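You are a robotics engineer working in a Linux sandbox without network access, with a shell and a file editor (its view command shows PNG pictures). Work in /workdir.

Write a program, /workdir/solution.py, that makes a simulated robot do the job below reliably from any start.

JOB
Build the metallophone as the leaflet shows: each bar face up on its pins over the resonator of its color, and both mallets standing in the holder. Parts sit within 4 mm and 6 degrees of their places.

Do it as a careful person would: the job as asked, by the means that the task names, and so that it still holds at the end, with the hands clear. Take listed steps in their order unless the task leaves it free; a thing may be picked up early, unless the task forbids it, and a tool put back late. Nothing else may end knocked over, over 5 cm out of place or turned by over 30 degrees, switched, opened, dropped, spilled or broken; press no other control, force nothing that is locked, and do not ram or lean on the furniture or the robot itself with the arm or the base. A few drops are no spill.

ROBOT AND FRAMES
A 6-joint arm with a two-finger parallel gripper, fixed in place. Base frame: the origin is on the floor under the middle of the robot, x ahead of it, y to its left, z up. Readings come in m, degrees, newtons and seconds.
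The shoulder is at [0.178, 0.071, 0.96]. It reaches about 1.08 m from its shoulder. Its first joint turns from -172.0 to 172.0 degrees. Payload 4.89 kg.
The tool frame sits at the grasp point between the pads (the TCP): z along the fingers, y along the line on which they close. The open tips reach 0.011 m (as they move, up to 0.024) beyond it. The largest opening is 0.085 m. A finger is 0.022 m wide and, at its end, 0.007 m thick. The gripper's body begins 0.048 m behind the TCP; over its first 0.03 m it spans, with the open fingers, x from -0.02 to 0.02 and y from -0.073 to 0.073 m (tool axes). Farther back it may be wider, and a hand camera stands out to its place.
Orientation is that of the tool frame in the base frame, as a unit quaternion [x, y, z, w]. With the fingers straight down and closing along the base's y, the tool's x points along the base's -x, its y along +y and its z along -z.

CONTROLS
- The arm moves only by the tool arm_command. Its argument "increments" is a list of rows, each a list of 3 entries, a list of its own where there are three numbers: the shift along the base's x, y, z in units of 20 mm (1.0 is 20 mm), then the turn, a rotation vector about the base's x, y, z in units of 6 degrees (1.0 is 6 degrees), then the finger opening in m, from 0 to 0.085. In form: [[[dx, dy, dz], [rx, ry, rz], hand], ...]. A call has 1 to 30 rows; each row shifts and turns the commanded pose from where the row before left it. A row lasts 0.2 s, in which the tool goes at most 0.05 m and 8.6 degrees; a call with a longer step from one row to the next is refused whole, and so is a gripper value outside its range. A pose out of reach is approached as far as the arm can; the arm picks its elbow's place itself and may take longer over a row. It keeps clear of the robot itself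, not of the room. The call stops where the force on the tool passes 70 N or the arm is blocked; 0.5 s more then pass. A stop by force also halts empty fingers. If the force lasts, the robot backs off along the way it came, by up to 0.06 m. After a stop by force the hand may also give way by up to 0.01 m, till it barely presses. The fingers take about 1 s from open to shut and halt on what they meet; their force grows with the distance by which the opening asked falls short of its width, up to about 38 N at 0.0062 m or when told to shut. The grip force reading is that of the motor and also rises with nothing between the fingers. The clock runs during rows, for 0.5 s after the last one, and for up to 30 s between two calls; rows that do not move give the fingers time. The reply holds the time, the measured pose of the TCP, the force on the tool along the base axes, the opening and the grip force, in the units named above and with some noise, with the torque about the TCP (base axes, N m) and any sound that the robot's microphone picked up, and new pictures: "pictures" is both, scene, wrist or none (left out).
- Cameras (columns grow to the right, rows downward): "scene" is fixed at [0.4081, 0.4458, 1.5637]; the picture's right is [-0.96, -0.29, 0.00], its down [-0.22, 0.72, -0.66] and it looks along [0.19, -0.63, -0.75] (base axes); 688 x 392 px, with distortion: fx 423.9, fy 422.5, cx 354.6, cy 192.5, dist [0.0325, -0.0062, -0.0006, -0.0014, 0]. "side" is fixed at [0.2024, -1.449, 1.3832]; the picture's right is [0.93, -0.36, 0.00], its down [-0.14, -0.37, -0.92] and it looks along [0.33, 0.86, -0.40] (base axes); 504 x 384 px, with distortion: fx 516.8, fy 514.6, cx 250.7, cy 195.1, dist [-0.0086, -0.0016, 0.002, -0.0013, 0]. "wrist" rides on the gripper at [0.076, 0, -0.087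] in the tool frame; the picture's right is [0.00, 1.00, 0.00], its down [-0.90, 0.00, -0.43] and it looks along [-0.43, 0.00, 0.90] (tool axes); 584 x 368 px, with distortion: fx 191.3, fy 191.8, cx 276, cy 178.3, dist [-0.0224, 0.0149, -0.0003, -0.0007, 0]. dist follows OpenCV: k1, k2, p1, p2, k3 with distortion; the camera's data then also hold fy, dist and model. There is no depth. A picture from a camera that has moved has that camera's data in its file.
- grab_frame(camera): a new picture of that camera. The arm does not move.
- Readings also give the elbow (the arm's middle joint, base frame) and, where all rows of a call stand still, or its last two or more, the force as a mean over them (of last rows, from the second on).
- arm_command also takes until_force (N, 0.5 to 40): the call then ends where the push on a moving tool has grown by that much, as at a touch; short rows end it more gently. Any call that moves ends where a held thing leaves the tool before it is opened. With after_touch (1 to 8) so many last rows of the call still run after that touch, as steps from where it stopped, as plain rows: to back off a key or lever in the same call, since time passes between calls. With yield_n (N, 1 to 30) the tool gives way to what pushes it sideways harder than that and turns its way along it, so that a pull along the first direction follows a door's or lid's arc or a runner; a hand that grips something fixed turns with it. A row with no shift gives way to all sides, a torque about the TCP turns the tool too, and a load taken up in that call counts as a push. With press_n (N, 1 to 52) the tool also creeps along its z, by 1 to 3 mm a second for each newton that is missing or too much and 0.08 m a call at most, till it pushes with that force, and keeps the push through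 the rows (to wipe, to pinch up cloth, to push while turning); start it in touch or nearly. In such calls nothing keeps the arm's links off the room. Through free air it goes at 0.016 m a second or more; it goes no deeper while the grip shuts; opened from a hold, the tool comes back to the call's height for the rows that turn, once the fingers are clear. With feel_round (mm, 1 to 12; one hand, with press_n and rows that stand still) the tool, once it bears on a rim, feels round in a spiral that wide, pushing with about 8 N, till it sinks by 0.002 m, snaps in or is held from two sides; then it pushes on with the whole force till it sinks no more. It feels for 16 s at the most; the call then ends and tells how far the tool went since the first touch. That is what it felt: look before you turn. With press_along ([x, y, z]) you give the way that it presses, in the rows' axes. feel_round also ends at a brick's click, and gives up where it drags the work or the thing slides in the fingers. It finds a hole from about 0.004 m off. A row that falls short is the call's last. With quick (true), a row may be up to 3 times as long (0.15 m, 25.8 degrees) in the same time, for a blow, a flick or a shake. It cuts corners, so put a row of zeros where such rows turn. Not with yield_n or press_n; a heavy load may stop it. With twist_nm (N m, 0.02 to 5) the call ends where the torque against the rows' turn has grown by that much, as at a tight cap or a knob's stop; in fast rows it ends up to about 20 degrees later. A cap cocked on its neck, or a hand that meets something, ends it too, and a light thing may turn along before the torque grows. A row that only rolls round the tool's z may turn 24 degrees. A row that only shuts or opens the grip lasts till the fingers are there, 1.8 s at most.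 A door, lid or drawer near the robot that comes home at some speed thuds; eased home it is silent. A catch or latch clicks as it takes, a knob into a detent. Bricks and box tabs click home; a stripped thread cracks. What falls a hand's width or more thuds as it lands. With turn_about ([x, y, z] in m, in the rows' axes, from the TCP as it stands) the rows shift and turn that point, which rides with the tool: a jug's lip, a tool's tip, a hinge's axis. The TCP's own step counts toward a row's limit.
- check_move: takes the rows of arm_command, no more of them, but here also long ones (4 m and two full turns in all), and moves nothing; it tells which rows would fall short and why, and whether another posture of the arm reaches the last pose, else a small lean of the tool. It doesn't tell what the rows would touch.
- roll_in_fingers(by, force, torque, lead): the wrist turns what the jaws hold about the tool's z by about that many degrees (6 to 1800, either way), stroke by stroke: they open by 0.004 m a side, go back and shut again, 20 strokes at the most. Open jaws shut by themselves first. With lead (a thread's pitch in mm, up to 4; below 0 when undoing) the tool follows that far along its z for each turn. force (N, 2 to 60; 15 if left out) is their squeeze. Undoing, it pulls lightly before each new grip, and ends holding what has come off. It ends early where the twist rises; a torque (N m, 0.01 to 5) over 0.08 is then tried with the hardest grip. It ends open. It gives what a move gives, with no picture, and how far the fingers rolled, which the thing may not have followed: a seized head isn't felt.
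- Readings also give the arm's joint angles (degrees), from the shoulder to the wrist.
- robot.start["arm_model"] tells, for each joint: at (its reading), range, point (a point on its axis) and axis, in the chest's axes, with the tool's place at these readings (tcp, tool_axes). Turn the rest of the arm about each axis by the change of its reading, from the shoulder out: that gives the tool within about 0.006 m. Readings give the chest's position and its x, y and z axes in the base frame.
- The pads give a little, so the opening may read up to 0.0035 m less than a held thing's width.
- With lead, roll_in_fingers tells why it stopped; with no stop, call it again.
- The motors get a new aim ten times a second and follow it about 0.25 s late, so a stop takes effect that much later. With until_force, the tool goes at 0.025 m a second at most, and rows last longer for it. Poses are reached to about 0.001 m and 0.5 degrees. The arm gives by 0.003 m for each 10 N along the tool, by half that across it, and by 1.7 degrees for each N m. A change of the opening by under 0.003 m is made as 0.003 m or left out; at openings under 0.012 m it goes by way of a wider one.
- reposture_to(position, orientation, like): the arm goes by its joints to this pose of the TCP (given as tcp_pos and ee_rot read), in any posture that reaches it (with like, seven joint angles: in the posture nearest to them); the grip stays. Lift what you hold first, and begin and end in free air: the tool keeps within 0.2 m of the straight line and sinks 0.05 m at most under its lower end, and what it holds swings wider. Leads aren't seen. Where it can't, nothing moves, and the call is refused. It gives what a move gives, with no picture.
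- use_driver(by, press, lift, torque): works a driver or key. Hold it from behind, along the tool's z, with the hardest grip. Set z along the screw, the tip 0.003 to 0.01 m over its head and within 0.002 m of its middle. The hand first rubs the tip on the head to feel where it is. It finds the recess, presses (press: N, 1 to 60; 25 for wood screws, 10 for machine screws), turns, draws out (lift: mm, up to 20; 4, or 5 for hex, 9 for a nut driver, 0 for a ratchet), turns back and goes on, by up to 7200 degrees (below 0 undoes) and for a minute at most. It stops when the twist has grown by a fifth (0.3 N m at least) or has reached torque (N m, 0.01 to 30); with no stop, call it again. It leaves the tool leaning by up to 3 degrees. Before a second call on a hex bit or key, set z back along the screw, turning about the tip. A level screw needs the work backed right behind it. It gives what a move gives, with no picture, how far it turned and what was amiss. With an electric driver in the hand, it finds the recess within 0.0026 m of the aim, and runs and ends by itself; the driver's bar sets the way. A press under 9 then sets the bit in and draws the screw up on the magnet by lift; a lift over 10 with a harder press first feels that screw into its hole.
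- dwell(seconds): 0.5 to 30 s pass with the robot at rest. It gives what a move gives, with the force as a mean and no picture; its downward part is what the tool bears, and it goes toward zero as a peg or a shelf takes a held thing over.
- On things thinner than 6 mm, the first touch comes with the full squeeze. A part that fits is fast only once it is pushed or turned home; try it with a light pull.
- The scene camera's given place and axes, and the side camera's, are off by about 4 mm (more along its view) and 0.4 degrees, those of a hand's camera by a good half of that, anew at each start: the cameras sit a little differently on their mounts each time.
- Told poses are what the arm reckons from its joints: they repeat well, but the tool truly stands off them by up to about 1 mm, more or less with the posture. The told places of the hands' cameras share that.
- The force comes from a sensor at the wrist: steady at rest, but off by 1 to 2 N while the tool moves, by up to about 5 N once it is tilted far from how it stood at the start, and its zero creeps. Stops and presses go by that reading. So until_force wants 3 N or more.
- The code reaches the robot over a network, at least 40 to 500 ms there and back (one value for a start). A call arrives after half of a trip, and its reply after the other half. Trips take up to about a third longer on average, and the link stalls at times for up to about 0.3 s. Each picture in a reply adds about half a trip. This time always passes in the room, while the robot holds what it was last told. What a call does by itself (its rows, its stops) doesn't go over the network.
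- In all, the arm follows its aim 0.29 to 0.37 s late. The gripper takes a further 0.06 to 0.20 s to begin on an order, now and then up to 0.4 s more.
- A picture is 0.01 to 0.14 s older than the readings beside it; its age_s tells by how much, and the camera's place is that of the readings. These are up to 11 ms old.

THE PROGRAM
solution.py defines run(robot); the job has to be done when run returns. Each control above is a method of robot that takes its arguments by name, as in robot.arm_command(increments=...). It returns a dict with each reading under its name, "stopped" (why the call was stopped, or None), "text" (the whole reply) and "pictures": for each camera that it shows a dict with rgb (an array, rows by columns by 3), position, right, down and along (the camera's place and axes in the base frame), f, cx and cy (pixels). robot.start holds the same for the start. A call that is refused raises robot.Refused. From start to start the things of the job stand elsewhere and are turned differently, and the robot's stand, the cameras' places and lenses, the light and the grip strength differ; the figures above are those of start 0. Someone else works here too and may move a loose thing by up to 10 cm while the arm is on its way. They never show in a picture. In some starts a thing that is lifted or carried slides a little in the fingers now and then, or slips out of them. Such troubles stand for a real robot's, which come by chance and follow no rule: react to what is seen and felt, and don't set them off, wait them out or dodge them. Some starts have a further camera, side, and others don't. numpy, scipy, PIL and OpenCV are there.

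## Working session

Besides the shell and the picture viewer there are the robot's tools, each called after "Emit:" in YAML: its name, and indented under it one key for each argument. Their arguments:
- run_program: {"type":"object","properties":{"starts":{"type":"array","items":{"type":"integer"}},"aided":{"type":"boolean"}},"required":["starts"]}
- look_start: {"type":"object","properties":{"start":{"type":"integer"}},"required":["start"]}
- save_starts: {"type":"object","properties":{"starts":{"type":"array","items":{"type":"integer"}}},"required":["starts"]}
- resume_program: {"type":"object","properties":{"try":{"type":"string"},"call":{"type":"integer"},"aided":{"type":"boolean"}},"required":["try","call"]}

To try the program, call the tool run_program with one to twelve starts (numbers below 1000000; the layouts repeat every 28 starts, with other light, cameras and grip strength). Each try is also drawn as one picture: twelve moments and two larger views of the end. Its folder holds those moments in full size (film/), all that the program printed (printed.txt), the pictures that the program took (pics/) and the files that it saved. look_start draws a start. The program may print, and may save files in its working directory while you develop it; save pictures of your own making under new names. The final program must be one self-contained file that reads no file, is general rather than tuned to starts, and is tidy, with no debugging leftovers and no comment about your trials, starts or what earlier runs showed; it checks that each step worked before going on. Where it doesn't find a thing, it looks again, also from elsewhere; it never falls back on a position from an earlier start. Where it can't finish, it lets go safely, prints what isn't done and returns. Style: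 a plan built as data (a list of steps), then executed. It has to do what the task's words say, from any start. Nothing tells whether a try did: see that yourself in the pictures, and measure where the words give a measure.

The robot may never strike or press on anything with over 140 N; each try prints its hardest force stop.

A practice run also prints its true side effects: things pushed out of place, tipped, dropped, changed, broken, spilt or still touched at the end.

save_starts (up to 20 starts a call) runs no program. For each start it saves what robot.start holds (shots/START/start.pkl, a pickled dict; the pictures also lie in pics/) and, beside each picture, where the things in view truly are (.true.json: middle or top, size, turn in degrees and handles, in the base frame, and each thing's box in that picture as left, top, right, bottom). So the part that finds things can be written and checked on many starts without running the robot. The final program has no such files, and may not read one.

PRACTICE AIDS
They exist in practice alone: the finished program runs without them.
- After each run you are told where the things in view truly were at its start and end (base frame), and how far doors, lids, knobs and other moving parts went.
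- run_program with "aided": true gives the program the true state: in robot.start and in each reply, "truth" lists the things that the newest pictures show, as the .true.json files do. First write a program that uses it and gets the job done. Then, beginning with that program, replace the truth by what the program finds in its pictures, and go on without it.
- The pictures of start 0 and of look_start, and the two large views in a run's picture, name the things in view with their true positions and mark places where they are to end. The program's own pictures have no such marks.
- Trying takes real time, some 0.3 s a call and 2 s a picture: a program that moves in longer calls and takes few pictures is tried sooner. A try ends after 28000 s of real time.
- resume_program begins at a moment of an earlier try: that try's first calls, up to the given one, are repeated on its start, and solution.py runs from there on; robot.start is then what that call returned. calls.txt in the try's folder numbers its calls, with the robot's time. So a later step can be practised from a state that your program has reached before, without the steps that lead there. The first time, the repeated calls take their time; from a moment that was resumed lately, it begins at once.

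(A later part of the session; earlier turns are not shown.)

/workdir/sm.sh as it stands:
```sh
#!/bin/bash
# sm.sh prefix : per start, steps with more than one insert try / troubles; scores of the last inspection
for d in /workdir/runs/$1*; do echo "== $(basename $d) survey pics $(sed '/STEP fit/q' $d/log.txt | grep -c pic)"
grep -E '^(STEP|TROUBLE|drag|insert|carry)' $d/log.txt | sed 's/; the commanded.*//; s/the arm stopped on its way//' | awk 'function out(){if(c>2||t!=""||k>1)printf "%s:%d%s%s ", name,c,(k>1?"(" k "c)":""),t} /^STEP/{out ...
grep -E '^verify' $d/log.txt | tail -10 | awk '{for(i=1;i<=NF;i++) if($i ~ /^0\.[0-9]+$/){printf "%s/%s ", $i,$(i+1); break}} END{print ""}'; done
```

```bash
cd /workdir; ./sm.sh 021; ls; ls -d */ | head -50
```

```text
== 021_start34 survey pics 14
redresonator:3 orangeresonator:6 yellowresonator:1(2c)[the fingers met something on their way to it] Gbar:1(2c) 
0.83/0.2 0.86/1.3 0.82/0.4 0.81/0.4 0.78/1.0 0.86/0.7 0.84/0.7 0.77/0.9 0.83/0.9 0.73/0.7 
== 021_start42 survey pics 14
pinkresonator:1(2c)[(stopped in row 5: the held thing left the tool] Fbar:1(2c)[(stopped in row 5: the held thing left the tool] 
0.79/0.6 0.84/1.0 0.82/0.4 0.74/0.4 0.75/0.4 0.84/0.5 0.84/0.5 0.72/1.0 0.81/1.1 0.72/1.5 
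== 021_start52 survey pics 15
greenresonator:0[the fingers did not get hold of it][no grip on it is in reach and clear of the other things][no grip on it is in reach and clear of the other things][no grip on it is in reach and clear of the other things][no grip on it is in reach and clear of the other things][no grip on it is in reach and clear of the other things][no grip on it is in reach and clear of the other things][no grip on it is in reach and clear of the other things][no grip on it is in reach and clear of the other things] 
0.76/0.5 0.75/0.4 0.18/1.3 0.2/1.2 0.17/2.2 0.18/0.9 0.16/0.3 0.19/1.1 0.18/1.2 0.18/1.2 
== 021_start56 survey pics 14
orangeresonator:3 pinkresonator:15 whiteresonator:9 farmallet:1(2c) 
0.74/0.4 0.8/1.2 0.81/1.1 0.71/0.8 0.76/1.8 0.78/1.0 0.79/1.4 0.73/1.2 0.72/0.8 0.71/1.3 
== 021_start76 survey pics 14
blueresonator:1(2c)[it is not where it was] whiteresonator:25(2c) nearpin:1(2c)[(stopped in row 4: the held thing left the tool] nearmallet:3 
0.77/0.8 0.82/0.8 0.81/0.7 0.72/0.8 0.74/0.5 0.82/0.9 0.82/0.8 0.73/0.9 0.8/1.8 0.72/1.8 
== 021_start77 survey pics 14
purpleresonator:5 
0.72/1.3 0.81/1.1 0.79/0.7 0.73/1.4 0.76/0.4 0.83/0.8 0.83/0.3 0.76/0.5 0.84/1.1 0.75/0.9 
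__pycache__
base.py
build.sh
calib.py
debug.py
dev.py
ed.py
lg.sh
lib.py
oracle.py
pics
runs
shots
show.sh
sm.sh
solution.py
src
start0
up.py
v
__pycache__/
pics/
runs/
shots/
src/
start0/
v/
```

```bash
cd /workdir; ls runs/021_start52 | head -20; cat lg.sh; cat runs/021_start52/printed.txt; W=220 ./lg.sh 021_start52 'green' 60
```

```text
calls.txt
film
film.png
log.txt
pics
printed.txt
shot_000_0.pkl
shot_001_1.pkl
shot_002_2.pkl
shot_003_3.pkl
shot_004_4.pkl
shot_005_5.pkl
shot_006_6.pkl
shot_007_7.pkl
shot_008_8.pkl
shot_009_9.pkl
shot_010_10.pkl
shot_011_11.pkl
shot_012_12.pkl
shot_013_13.pkl
#!/bin/bash
# lg.sh run 'from step' [lines] [c]: log from a step on; with c, the calls too
F='^   (off|c[0-9])|^register|^follow'; [ -n "$4" ] && F='^   off|^register|^follow'
sed -n "/STEP.*$2/,\$p" /workdir/runs/$1/log.txt | grep -vE "$F" | sed -E "s/\{'pictures': 'wrist'\}//; s/; the commanded pose.*//; s/ +/ /g" | cut -c1-${W:-150} | head -${3:-40}
Could not fit the green resonator: no grip on it is in reach and clear of the other things. Not done: fit the green resonator, fit the blue resonator, fit the purple resonator, fit the pink resonator, fit the white resonator, fit the far pin rail, fit the near pin rail, fit the low C bar, fit the D bar, fit the E bar, fit the F bar, fit the G bar, fit the A bar, fit the B bar, fit the high C bar, fit the far mallet, fit the near mallet, inspect the instrument.
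STEP fit the green resonator
carry green resonator 0.34 17 18 False 0.005 [ 0. 0. 13.57 0. 180. 0. ]
measure green resonator [0.75 0.89] [-0.19 -0.52 -0.09 -0. 0. -0. ]
TROUBLE the fingers did not get hold of it
verify green resonator 0.18 1.3 [ 0.25 0.3 1.02 -0.42 -0.49 -0. ] False
find green resonator 0.73 [ -24.7 -247.1 15.7] 85.7 0
TROUBLE no grip on it is in reach and clear of the other things
verify green resonator 0.2 1.2 [-0.24 0.63 1.18 -0.55 -0.39 -0. ] False
find green resonator 0.71 [ -25.3 -247.6 16.1] 85.7 0
TROUBLE no grip on it is in reach and clear of the other things
verify green resonator 0.17 2.2 [ 0.83 -0.08 1.03 -0.72 -0.96 -0. ] False
find green resonator 0.73 [ -25.1 -247.4 15.9] 85.7 0
TROUBLE no grip on it is in reach and clear of the other things
verify green resonator 0.18 0.9 [-0.26 0.46 0.8 -0.82 -0.35 -0.01] False
find green resonator 0.73 [ -25. -247.4 16.2] 85.7 0
TROUBLE no grip on it is in reach and clear of the other things
verify green resonator 0.16 0.3 [-0.45 0.29 -0.08 -0.55 -0.32 -0. ] False
find green resonator 0.73 [ -24.4 -247.1 15.6] 85.7 0
TROUBLE no grip on it is in reach and clear of the other things
verify green resonator 0.19 1.1 [ 0.05 0.43 1.09 -0.31 -0.12 -0.01] False
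find green resonator 0.76 [ -24.7 -247.2 15.6] 85.7 0
TROUBLE no grip on it is in reach and clear of the other things
verify green resonator 0.18 1.2 [ 0.05 0.38 1.07 -0.84 -0.33 -0.01] False
find green resonator 0.48 [ -20.9 -244.7 16.6] 109.1 0
find green resonator 0.73 [ -24.8 -247.3 15.6] 85.7 1
TROUBLE no grip on it is in reach and clear of the other things
verify green resonator 0.18 1.2 [-0.11 0.5 1.09 -0.53 -0.55 0. ] False
find green resonator 0.74 [ -24.8 -247.2 15.8] 85.7 0
TROUBLE no grip on it is in reach and clear of the other things
```

```bash
cd /workdir; cat src/c_0hand.py src/c_parts.py
```

```text
# ---------------------------------------------------------------- model of the robot

OPEN = 0.085
HAND_CAMERA = pose((0.0756, 0, -0.0866), axes_from((-0.431, 0, 0.9024), Y))
SHOULDER = np.array([0.06, 0, 0.96])
SIDE_STEP, WRIST_LINK, TOOL_LINK, LONGEST_SPAN = 0.134, 0.1, 0.242, 0.797

Posture = namedtuple('Posture', 'wrist across out forearm span roll lean')


def fingertip(opening):
    """How far the fingertips reach beyond the TCP at this opening."""
    return np.sqrt(0.0575 ** 2 - (opening / 2 - 0.0057) ** 2) - 0.033


def hand_links(opening):
    """One finger's links as (y, z) of both ends, half their thickness, and half their width along x."""
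    pad, tip = opening / 2, fingertip(opening)
    knuckle, heel = (pad + 0.0075, tip - 0.0445), (pad + 0.0255, tip - 0.051)
    crank = (0.055 + 0.007 * opening / OPEN, -0.0635 - 0.0235 * opening / OPEN)
    return [((pad + 0.0037, tip - 0.0037), (pad + 0.0037, tip - 0.036), 0.0037, 0.011),
            ((pad + 0.008, tip - 0.041), heel, 0.007, 0.0135),
            (knuckle, (0.0132, -0.0775), 0.007, 0.0195),
            (heel, crank, 0.007, 0.0135),
            (crank, (0.0306, -0.0835), 0.007, 0.0135)]


def hand_blocks(opening):
    """Corners of the blocks that make up the hand, in the tool's frame."""
    blocks = [np.array(list(product((-0.02, 0.02), (-0.03, 0.03), (-0.053, -0.08)))),
              np.array(list(product((-0.032, 0.032), (-0.042, 0.042), (-0.074, -0.09))))]
    for (a, b, thick, wide), side in product(hand_links(opening), (-1, 1)):
        along = unit(np.subtract(b, a)) * thick
        across = np.array([along[1], -along[0]])
        ends = [end + sign * across for end in (a - along, b + along) for sign in (-1, 1)]
        blocks.append(np.array([(x, side * y, z) for y, z in ends for x in (-wide, wide)]))
    return blocks


def hand_balls(opening):
    """The hand as balls (x, y, z, radius) in the tool's frame, the bulky parts with room to spare."""
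    balls = [(0, 0, -0.1, 0.046), (0, 0, -0.135, 0.052), (0, 0, -0.18, 0.055), (0, 0, -TOOL_LINK, 0.065),
             (0.081, 0, -0.098, 0.027), (0.055, 0, -0.125, 0.025), (-0.05, 0, -0.125, 0.027)]
    links = hand_links(opening)
    for side in (-1, 1):
        balls += [(x, side * (opening / 2 + y), fingertip(opening), 0) for x in (-0.011, 0, 0.011) for y in (0, 0.007)]
        for index, (a, b, thick, wide) in enumerate(links):
            spare = 2 * MM if index else 0
            balls += [(x, side * y, z, thick + spare) for y, z in np.linspace(a, b, (5, 2, 3, 3, 2)[index])
                      for x in np.linspace(thick - wide, wide - thick, 2 if index else 3)]
    return np.array(balls)


def posture(tools):
    """Where the arm's wrist stands for these tool poses, how far the arm is stretched and its last joints turned."""
    x, z = tools[..., :3, 0], tools[..., :3, 2]
    wrist = tools[..., :3, 3] - TOOL_LINK * z
    ahead, left, _ = np.moveaxis(wrist - SHOULDER, -1, 0)
    heading = np.arctan2(left, ahead) - np.arcsin(SIDE_STEP / np.maximum(np.hypot(ahead, left), SIDE_STEP))
    across = np.stack([-np.sin(heading), np.cos(heading), 0 * heading], -1)
    out = unit(np.cross(z, across))
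    forearm = wrist - WRIST_LINK * out - SIDE_STEP * across
    roll = np.degrees(np.arctan2(np.sum(np.cross(x, out) * z, -1), -np.sum(x * out, -1)))
    return Posture(wrist, across, out, forearm, np.linalg.norm(forearm - SHOULDER, axis=-1), roll, np.abs(angle(z, across) - 90))


def strain(tools):
    """How awkward these tool poses are for the arm; infinite where it cannot take them."""
    arm, tilt = posture(tools), angle(tools[..., :3, 2], -Z)
    able = (arm.span < LONGEST_SPAN) & (arm.span > 0.2) & (np.abs(arm.roll) < 168) & (arm.lean < 62) & (tilt < 93)
    return np.where(able, (np.maximum(arm.span - 0.755, 0) / 0.035) ** 2 + 0.5 * (arm.roll / 170) ** 4 + (tilt / 45) ** 2, np.inf)


def robot_balls(tools, opening):
    """The middles and radii of balls that cover the hand and the wrist."""
    hand, arm = hand_balls(opening), posture(tools)
    joints = [arm.wrist - WRIST_LINK * arm.out, arm.forearm + SIDE_STEP / 2 * arm.across, arm.forearm]
    return np.concatenate([apply(tools, hand[:, :3]), np.stack(joints, -2)], -2), np.r_[hand[:, 3], 0.065, 0.065, 0.07]


def sweep(start, end, stride, degrees=7.5):
    """Tool poses on the straight way from start to end, with the last joint turning evenly inside its range."""
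    rolls = posture(np.array([start, end])).roll
    count = int(max(np.linalg.norm(end[:3, 3] - start[:3, 3]) / stride, 1e-3) + 0.999)
    while True:
        share = np.linspace(0, 1, count + 1)[:, None]
        places, z = (start[:3, k] + share * (end[:3, k] - start[:3, k]) for k in (3, 2))
        out = posture(pose(places, axes_from(z, X + Y))).out
        way = pose(places, axes_from(z, -out) @ turn(Z, np.interp(share[:, 0], (0, 1), rolls)))
        widest = np.linalg.norm(rotvec(way[1:, :3, :3] @ np.swapaxes(way[:-1, :3, :3], 1, 2)), axis=1).max()
        if widest <= degrees:
            return way[1:]
        count = int(count * widest / degrees) + 1


# ---------------------------------------------------------------- the parts and the ways to hold them

# tools: tool poses in the part's frame that hold it alike, given its symmetry. stops: how often the part
# has to be set down and taken anew, at the least, before it can go to its seat.
Grip = namedtuple('Grip', 'tools width cost stops')
AWKWARD = 2.0  # grips that cost this much are considered only where the others fail
DOWN = np.diag([-1.0, 1.0, -1.0])


def tilted(degrees):
    """The tool pointing down and leaning about its closing line; above zero its camera is the lower side."""
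    return turn(Y, -degrees) @ DOWN


def grip(point, rotation, width, bite, turns, cost=0.0, stops=0):
    """A grip of this width whose fingertips reach by bite beyond a point of the part (all in mm)."""
    tool = pose(np.multiply(point, MM) - rotation[:, 2] * (fingertip(width * MM) - bite * MM), rotation)
    return Grip(pose(rotation=turn(Z, np.arange(turns) * 360 / turns)) @ tool, width * MM, cost, stops)


class Part(Body):
    """A loose part. Its seat is its place in the frame's axes, and it starts to engage at entry above that.

    keys are the points that engage. It counts as placed once it has been let go over its seat, and as
    seated while the pictures show it there. lead is the likeliest pose that a search has turned up for it.
    """

    funnel = [(1.3, 99)]  # stages of engaging: how far off the keys may be, and how much deeper they then get (mm)
    touch = 10, 1.5 * MM  # the force and the length of step with which it feels for its seat
    longest_drop = 3 * MM  # how far above its seat it may be let go
    rests = [np.eye(3)]  # the ways to set it down on the mat
    leans = [np.eye(3)]  # how it may lean when it is let go there, to tip into its rest
    drag = None  # the shut hand's hold on its top
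    sway = 0  # by about how many degrees it leans in its seat

    def __init__(self, name, shape, seat, entry, grips, keys):
        super().__init__(name, shape)
        self.seat, self.entry, self.grips, self.keys = seat, entry * MM, grips, np.array(keys) * MM
        self.placed, self.seated, self.misses, self.lead = False, False, [], None

    def catches(self, gaps):
        """How plausible it is that the part should catch with its keys this far from their places."""
        misses, depths = np.hypot(gaps[:, 0], gaps[:, 1]) / MM, (self.entry - gaps[:, 2]) / MM
        free = sum(depth * (misses < off) for off, depth in self.funnel)
        return np.exp(-((depths - free) / 0.7) ** 2) + 0.15 * (depths > 1.5) * (depths < free) + 0.01


class Tube(Part):
    """A resonator along z, with its origin in the middle of its mouth."""

    funnel, rolls = [(2.6, FOOT), (0.9, 99)], True

    def __init__(self, index):
        colour, _, semitone = NOTES[index]
        shape, length = Shape(), 81.9 / 2 ** (semitone / 12) - 3
        shape.rod(0, 0, (-COLLAR, 0), 16)
        shape.rod(0, 0, (FOOT - length, -COLLAR), 12.8)
        shape.rod(0, 0, (-length, FOOT - length), 11)
        shape.circle((0, 0, 0), 16)
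        shape.circle((0, 0, 0), 10, tone=-1)
        shape.circle((0, 0, -COLLAR), 16, -Z)
        shape.circle((0, 0, FOOT - length), 12.8, -Z)
        shape.paint(colour, (-8.5, 8.5), (-8.5, 8.5), (-1, -COLLAR, 6 - length))
        grips = [grip((0, 0, -COLLAR / 2), tilted(tilt), 32, 4 + abs(tilt) / 20, 24, 0.4 * (tilt < 0))
                 for tilt in range(-60, 76, 5)]
        grips += [grip((0, 0, z), tilted(side * tilt), 32, 4, 24, AWKWARD + abs(z + 6) / 10, int(tilt > 75))
                  for z in (-1, -6, -11, -16) for side in (-1, 1) for tilt in range(30, 141, 10) if z > -tilt / 4]
        grips += [grip((0, 0, -length / 2), turn(X, side * 90) @ DOWN, length, 4, 24, 2 * AWKWARD, 1)
                  for side in (-1, 1)]  # by its ends, for a tube that lies against something
        super().__init__(f'{colour} resonator', shape, pose((0, HOLE_ROW[index] * MM, (FRAME_TOP + COLLAR) * MM)),
                         length - COLLAR, grips, [(0, 0, -length)])
        self.longest_drop = min(self.entry - 10 * MM, 20 * MM)
        self.rests = [np.eye(3), turn(Y, 90 - np.degrees(np.arctan(3.2 / (length - COLLAR - FOOT))))]
        self.stances = self.rests + [turn(X, 180)]


class Rail(Part):
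    """A pin rail along x, with its origin in the middle of its underside."""

    stances, repeats = [np.eye(3), turn(X, 90)], np.outer((-0.08, -0.04, 0.04, 0.08), X)
    PINS = HOLE_ROW * np.hypot(1, RAIL_SLANT)

    def __init__(self, side):
        shape = Shape()
        shape.box((-182, 182), (-8, 8), (0, RAIL_TOP))
        shape.box((-157.5, 157.5), (-5.5, 5.5), (RAIL_TOP, FELT_TOP), 0.5)
        for end in (-1, 1):
            shape.circle((end * 171.3, 0, RAIL_TOP), 3.4, tone=-1)
        for x in self.PINS:
            shape.rod(x, 0, (FELT_TOP, PIN_TOP - 0.5), 1.9, -1)
        shape.paint('maple', np.linspace(-178, 178, 8), (-7, 7), [3])
        shape.paint('black', self.PINS, [0], [26])
        grips = [grip((x, 0, 3 + 11 * sin(abs(tilt))), tilted(tilt), 16, 0, 2, abs(x) / 30)
                 for x in (0, -20, 20, -40, 40) for tilt in (0, -12, 12)]
        grips += [grip((x, side * (11 * cos(tilt) - 6), z), turn(X, -side * tilt) @ turn(Z, yaw) @ DOWN, 3.8, 0, 2,
                       AWKWARD + (z - 23) / 3, 1)  # by a pin, for a rail that is hemmed in or lies on its side
                  for x in self.PINS[3:5] for side in (-1, 1) for yaw in (-90, 90) for tilt in (0, 45, 55, 65) for z in (23, 26, 29)]
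        seat = pose((side * rail_x(0) * MM, 0, FRAME_TOP * MM), axes_from(Z, (side * RAIL_SLANT, 1, 0)))
        super().__init__(f'{"far" if side > 0 else "near"} pin rail', shape, seat, PEG_HEIGHT, grips,
                         [(-171.3, 0, 0), (171.3, 0, 0)])


class Bar(Part):
    """A tone bar along x, with its origin in the middle of its face and the top of its letter toward x.

    To turn it face up, the leaning hand takes it by one end, turns over, and stands it aslant on the other end.
    """

    OVER = pose((0, 0, -BAR_THICKNESS * MM), turn(X, 180))  # the other side up, in the same place
    stances = [np.eye(3), turn(X, 180), turn(X, 90), turn(X, -90)]
    rests, leans = stances[:2], [np.eye(3), turn(X, 55), *turn(Y, np.arange(30, 61, 10))]

    def __init__(self, index):
        colour, note, semitone = NOTES[index]
        shape, half = Shape(), 99.5 / 2 ** (semitone / 24)
        shape.box((-half, half), (-13, 13), (-BAR_THICKNESS, 0))
        for end in (-1, 1):
            shape.circle((end * rail_x(HOLE_ROW[index]), 0, 0), 2.7, tone=-1)
            shape.circle((end * rail_x(HOLE_ROW[index]), 0, -BAR_THICKNESS), 2.7, -Z, tone=-1)
            shape.line((end * 22, -13, 0), (end * 22, 13, 0))
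        shape.paint(colour, (-18, -14, 14, 18), (-8, 8), [0], Z, 0.45)
        shape.paint('metal', (-18, -6, 6, 18), (-8, 8), [-BAR_THICKNESS], -Z)

        def across(x, tilt, depth, cost, stops):
            return grip((x, 0, 11 * sin(abs(tilt)) - depth), tilted(tilt), 26, 0, 2, cost + abs(BAR_THICKNESS - depth) / 3, stops)

        grips = [across(x, tilt, depth, abs(x) / 12, 0) for x in (0, -12, 12) for tilt in (0, -12, 12) for depth in (8, 5.5)]
        grips += [across(share * (half - 22), tilt, 7, AWKWARD + abs(share), 1)  # for a bar that slopes or is partly covered
                  for share in (0, -0.5, 0.5, -1, 1) for tilt in (0, -25, 25, -40, 40, -55, 55)]
        grips += [grip((x, 0, -4), turn(X, roll) @ DOWN, 26, 13 * sin(abs(roll)) - 4 * cos(roll) + bite, 2,
                       AWKWARD + (5 - bite) / 2 + abs(x) / 20, 1)  # by its edges, for a bar that leans sideways
                  for x in (0, -20, 20) for roll in np.outer((-1, 1), range(15, 46, 5)).flat for bite in (2, 3.5, 5)]
        grips += [grip((x, 13, -4), turn(X, -90) @ tilted(tilt), BAR_THICKNESS, 11, 2, AWKWARD + abs(x) / 30, 1)
                  for x in (0, -40, 40) for tilt in (0, -30, 30)]  # by its faces, for a bar that stands on its edge
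        grips += [hold._replace(tools=self.OVER @ hold.tools, stops=1 + (hold.width > 0.02)) for hold in grips]
        turning = [across(np.sign(tilt) * (22 - half), tilt, 7, 0, 1) for tilt in (-65, -60, -55, -50, -45, 30, 35)]
        grips += [hold._replace(tools=self.OVER @ hold.tools) for hold in turning]
        seat = pose((0, HOLE_ROW[index] * MM, (FRAME_TOP + FELT_TOP + BAR_THICKNESS) * MM))
        super().__init__(f'{note} bar', shape, seat, PIN_TOP - FELT_TOP, grips,
                         [(end * rail_x(HOLE_ROW[index]), 0, -BAR_THICKNESS) for end in (-1, 1)])
        press = grip((0, 0, 0), DOWN, 0, 0, 2)
        self.letter, self.drag = note[-1], press._replace(tools=np.r_[press.tools, self.OVER @ press.tools])


class Mallet(Part):
    """A mallet along z, with its origin at the end of its handle."""

    funnel, touch, longest_drop, sway, rolls = [(0.8, 99)], (4, 0.6 * MM), 25 * MM, 1.3, True
    rests, stances = [turn(Y, 87.9)], [turn(Y, 90), turn(Y, 87.9)]

    def __init__(self, side):
        shape = Shape()
        shape.rod(0, 0, (0, 179), 3.5)
        shape.ball(189, 10.5)
        shape.circle((0, 0, 0), 3.5, -Z)
        shape.paint('maple', [0], [0], np.linspace(4, 172, 12))
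        shape.paint('black', (-4, 4), (-4, 4), (185, 193))

        def across(z, tilt, depth, cost, stops):
            return grip((0, 0, z), tilted(tilt), 7.2, (depth - 11 * abs(cos(tilt))) / abs(sin(tilt)), 24, cost, stops)

        grips = [across(z, tilt, depth, abs(z - 90) / 60 + cost, 0)
                 for z in (70, 90, 110) for tilt in range(50, 91, 5) for depth, cost in ((9, 0), (6, 0.7), (4, AWKWARD))]
        grips += [across(z, side * tilt, depth, AWKWARD + abs(z - 120) / 60 + (9 - depth) / 4, 1)  # for one that has fallen
                  for z in (20, 55, 90, 125, 160) for side in (-1, 1) for tilt in range(30, 151, 20) for depth in (9, 4)]
        super().__init__(f'{"far" if side > 0 else "near"} mallet', shape,
                         pose(np.array([side * MALLET_X, MALLET_Y, HOLDER_FLOOR]) * MM), HOLDER_TOP - HOLDER_FLOOR,
                         grips, [(0, 0, 0)])
```

```bash
cd /workdir; cat src/h_plan.py
```

```text
# ---------------------------------------------------------------- choosing grips and ways

STAND_OFF = 0.05
TRAVEL_HEIGHT = 0.1
DETOUR = 8.0  # the cost from which on it pays to look for a better way
SPARES = 7 * MM, 4 * MM  # by how much each finger stands clear of a part, where there is room and where there is little

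# The part is taken with grip.tools[take], and brought with grip.tools[leave] to a rest or, if that is None, its seat.
Carry = namedtuple('Carry', 'cost grip take leave rest drop')


def backed(tools, distance):
    return shifted(tools, -distance * tools[..., :3, 2])


def crowding(bench, middles, radii, obstacles):
    """A cost that grows as these sets of balls come near the obstacles or the table; infinite where they touch."""
    gaps = [middles[..., 2] - bench.level + MAT_THICKNESS * MM]
    gaps += [obstacle.distance(middles, radii + 0.02) for obstacle in obstacles]
    gaps = (np.array(gaps) - radii).min(-1)
    return np.where(gaps.min(0) > 0.5 * MM, np.sum(np.exp(-gaps / (4 * MM)) - np.exp(-5), 0), np.inf)


def access(bench, part, at, hold, spare=SPARES[1]):
    """For each variant of a grip, the cost of taking or leaving the part at this pose, or at each of these."""
    tools = at[..., None, :, :] @ hold.tools
    above = shifted(backed(tools, STAND_OFF), 0.04 * Z)
    cost = np.where(np.isfinite(strain(above)), strain(tools), np.inf)
    worst = np.zeros(cost.shape)
    for way in (tools, backed(tools, 0.012), backed(tools, 0.03), above):
        able = np.isfinite(cost + worst)
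        if able.any():
            balls = robot_balls(way[able], min(hold.width + 2 * spare, OPEN))
            worst[able] = np.maximum(worst[able], crowding(bench, *balls, bench.obstacles(part)))
    for miss in part.misses:
        cost += 3 * np.exp(-np.sum(((tools - miss)[..., :3, :] / (1, 1, 0.3, 0.015)) ** 2, (-1, -2)))
    return cost + worst + hold.cost / 2


def letting_go(bench, part, at, hold, longest):
    """For each variant of a grip, the cost of leaving the part at this pose or these, and how far above it is let go."""
    drops = np.arange(1.5 * MM, longest, 3.5 * MM)
    costs = np.array([access(bench, part, shifted(at, drop * Z), hold) + (drop / 0.012) ** 2 for drop in drops])
    return costs.min(0), drops[costs.argmin(0)]


def resting_poses(bench, part):
    """Poses in which the part can lie free on the strip of mat in front of the frame."""
    poses = []
    for rest, yaw in product(part.rests, range(0, 360, 30)):
        rotation = bench.frame.pose[:3, :3] @ turn(Z, yaw) @ rest
        places = apply(bench.frame.pose, list(product(np.arange(-0.2, -0.07, 0.015), np.arange(-0.16, 0.17, 0.04), [0])))
        some = pose(places - rotation @ part.shape.bounds[0], rotation)
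        some = shifted(some, np.outer(bench.level - lowest(part.shape, some), Z))
        points = np.concatenate([apply(some, part.shape.skin[::3]) + rise * Z for rise in (0, 0.05, 0.09)], 1)
        inside = np.abs(apply(inverse(bench.mat.pose), points))[..., :2].max(1)
        room = np.min([thing.distance(points, 0.06).min(1) for thing in bench.things(part, bench.mat)], 0)
        room = np.minimum(room, 2 * (bench.mat.shape.bounds[1][1] - inside[:, 1]))
        room[inside[:, 0] > 0.24] = 0
        if room.max() > 6 * MM:
            poses.append(some[room.argmax()])
    return np.array(poses).reshape(-1, 4, 4)


def leaning(part, rests):
    """For each of these resting poses, the poses from which the part tips into it."""
    tipped = rests[:, None] @ pose(rotation=part.leans)
    points = apply(tipped, part.shape.skin)
    feet = points[..., 2].argmin(-1)[..., None, None]
    flat = np.broadcast_to(apply(rests, part.shape.skin)[:, None], points.shape)
    return shifted(tipped, np.take_along_axis(flat - points, feet, 2)[:, :, 0])


def pair(hold, at, takes, goal, leaves, reversal=0.0):
    """The cheapest variants to take and to leave a part with, counting the wrist's turn and the part's reversal."""
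    rolls = posture(at @ hold.tools).roll[:, None] - posture(goal @ hold.tools).roll
    costs = takes[:, None] + leaves + np.abs(rolls) / 900 + reversal * (1 - np.eye(len(takes)))
    return (costs.min(), hold, *np.unravel_index(costs.argmin(), costs.shape))


def choose_carry(bench, part, takes):
    """The cheapest way to bring the part to its seat, or to a rest from which it can be taken there.

    takes lists the grips to choose from, each with what it costs to take the part with its variants.
    """
    takes = sorted([take for take in takes if np.isfinite(take[1]).any()], key=lambda take: take[1].min() + take[0].stops)
    best, seat = Carry(np.inf, *[None] * 5), bench.seat_of(part)
    for hold, costs in takes:
        if not hold.stops and costs.min() < best.cost:
            leaves, drops = letting_go(bench, part, seat, hold, part.longest_drop)
            way = pair(hold, part.pose, costs, seat, leaves, DETOUR if part.letter else 0)
            best = min(best, Carry(*way, None, drops[way[3]]), key=lambda carry: carry.cost)
    rests = resting_poses(bench, part) if takes and best.cost > DETOUR else []
    if len(rests):
        onward = np.full(len(rests), 4 * DETOUR)
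        for hold in [hold for hold in part.grips if hold.cost < AWKWARD]:
            costs = access(bench, part, rests, hold).min(1) + 1.5 * DETOUR * hold.stops
            if np.any(costs < onward):
                costs += 0 if hold.stops else letting_go(bench, part, seat, hold, part.longest_drop)[0].min()
                onward = np.minimum(onward, costs)
        onward = np.add.outer(onward + 1, np.linalg.norm(rotvec(part.leans), axis=1) / 20).ravel()
        rests = leaning(part, rests).reshape(-1, 4, 4)
        for hold, costs in takes[:20]:
            leaves, drops = letting_go(bench, part, rests, hold, 13 * MM)
            leaves += onward[:, None]
            rest = leaves.min(1).argmin()
            way = pair(hold, part.pose, costs, rests[rest], leaves[rest])
            best = min(best, Carry(*way, rests[rest], drops[rest, way[3]]), key=lambda carry: carry.cost)
    return best


def choose_take(bench, part):
    """The best carry for a loose part, and by how much each finger is to stand clear of it."""
    options = []
    for limit, spare in product((AWKWARD, np.inf), SPARES):
        takes = [(hold, access(bench, part, part.pose, hold, spare)) for hold in part.grips if hold.cost < limit]
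        options.append((choose_carry(bench, part, takes), spare))
        if options[-1][0].cost < DETOUR:
            break
    return min(options, key=lambda option: option[0].cost - option[1] / (2 * MM))


def choose_drag(bench, part):
    """Where to press on a part that is hemmed in and how far to drag it to give the fingers room; None if nothing helps."""
    drags = np.concatenate([turn(Z, np.arange(0, 360, 30)) @ X * length for length in (0, 0.014, 0.022, 0.03)])
    moved = shifted(part.pose, drags)
    presses = access(bench, part, part.pose, part.drag, 0) + access(bench, part, moved, part.drag, 0)
    takes = [access(bench, part, moved, hold, SPARES[0]).min(1) for hold in part.grips if hold.cost < AWKWARD]
    costs = presses.min(1) + np.min(takes, 0) + np.linalg.norm(drags, axis=1) / 0.015
    swept = np.concatenate([apply(shifted(part.pose, share * drags), part.shape.core) for share in (0.5, 1)], 1)
    for thing in bench.obstacles(part, bench.mat):
        costs[thing.distance(swept).min(1) < 0] = np.inf
    best = costs.argmin()
    return (part.drag.tools[presses[best].argmin()], drags[best]) if costs[best] < DETOUR and drags[best].any() else None


def rising(tool, rise):
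    """Poses that raise the tool: straight up as far as the arm reaches, and from there on drawn toward it."""
    inward = unit((SHOULDER - tool[:3, 3]) * (X + Y))
    options = shifted(tool, np.linspace(0, max(rise, 0), 8)[:, None, None] * Z + np.outer(np.arange(25) * 4 * MM, inward))
    pulls = np.argmax(posture(options).span < LONGEST_SPAN, 1)
    return ([options[np.argmax(pulls > 0) - 1, 0]] if pulls[-1] and not pulls[0] else []) + [options[-1, pulls[-1]]]


def way_out(bench, tool, opening, held, obstacles):
    """Tool poses that draw the hand and the points that it holds from under what overhangs them; none if nothing does."""
    middles, radii = robot_balls(tool, opening)
    middles, radii = np.r_[middles, apply(tool, held)], np.r_[radii, np.zeros(len(held))]
    rises, options = np.outer(np.arange(1, 21) * 6 * MM, Z), []
    for length, lift, heading in [(0, 0, 0), *product((0.015, 0.03, 0.06, 0.1, 0.15), (0.01, 0.003, 0.02), range(0, 360, 30))]:
        up, out = lift * Z, lift * Z + turn(Z, heading) @ X * length
        points = middles + np.r_[np.linspace(up, out, round(length / 0.005)), out + rises][:, None]
        gaps = np.min([obstacle.distance(points, radii + 1 * MM) for obstacle in obstacles], 0) - radii
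        scrape = np.sum(np.maximum(-0.5 * MM - gaps, 0)) + (0 if np.isfinite(strain(shifted(tool, out))) else 1)
        options.append((scrape + length / 20, [shifted(tool, up), shifted(tool, out)] if length else []))
        if scrape < 1 * MM:
            return options[-1][1]
    return min(options, key=lambda option: option[0])[1]


def route(bench, start, end, opening, part=None):
    """Poses to pass from start to end: out and up, across at the lowest height that is clear of everything, and down."""
    held = np.zeros((0, 3)) if part is None else apply(inverse(start) @ part.pose, part.shape.skin[::2])
    obstacles, routes = bench.obstacles(part), []
    leave, arrive = ([tool] + way_out(bench, tool, opening, held, obstacles) for tool in (start, end))
    for height in np.arange(TRAVEL_HEIGHT, 0.3, 0.02):
        up, down = (way + rising(way[-1], bench.level + height - apply(way[-1], np.r_[held, [0.024 * Z]])[:, 2].min())
                    for way in (leave, arrive))
        way = sweep(up[-1], down[-1], 0.015)
        middles, radii = robot_balls(way, opening)
        balls = np.concatenate([middles, apply(way, held)], 1), np.r_[radii, np.zeros(len(held))] + 8 * MM
        cost = crowding(bench, *balls, obstacles).max() + (0 if np.isfinite(strain(way)).all() else 50)
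        routes.append((min(cost, 100) + height, up[1:] + down[::-1]))
        if cost < 0.3:
            break
    return min(routes, key=lambda option: option[0])[1]


def viewpoint(bench, target, yaw, tilt, distance):
    """A tool pose from which the hand's camera looks at the target, leaning outward as far as the reach needs."""
    outward = unit(np.cross(target - SHOULDER, Z))
    for extra, farther in product(range(0, 46, 9), (0, 0.04, 0.08)):
        rotation = turn(outward, extra) @ turn(Z, yaw) @ tilted(tilt)
        tool = pose(target - rotation @ (HAND_CAMERA[:3, 3] + (distance + farther) * unit(Z - 0.14 * X)), rotation)
        if np.isfinite(strain(tool)) and posture(tool).span < 0.785:
            if bench.frame.pose is None or crowding(bench, *robot_balls(tool, OPEN), bench.obstacles()) < 0.1:
                return tool
    return None
```

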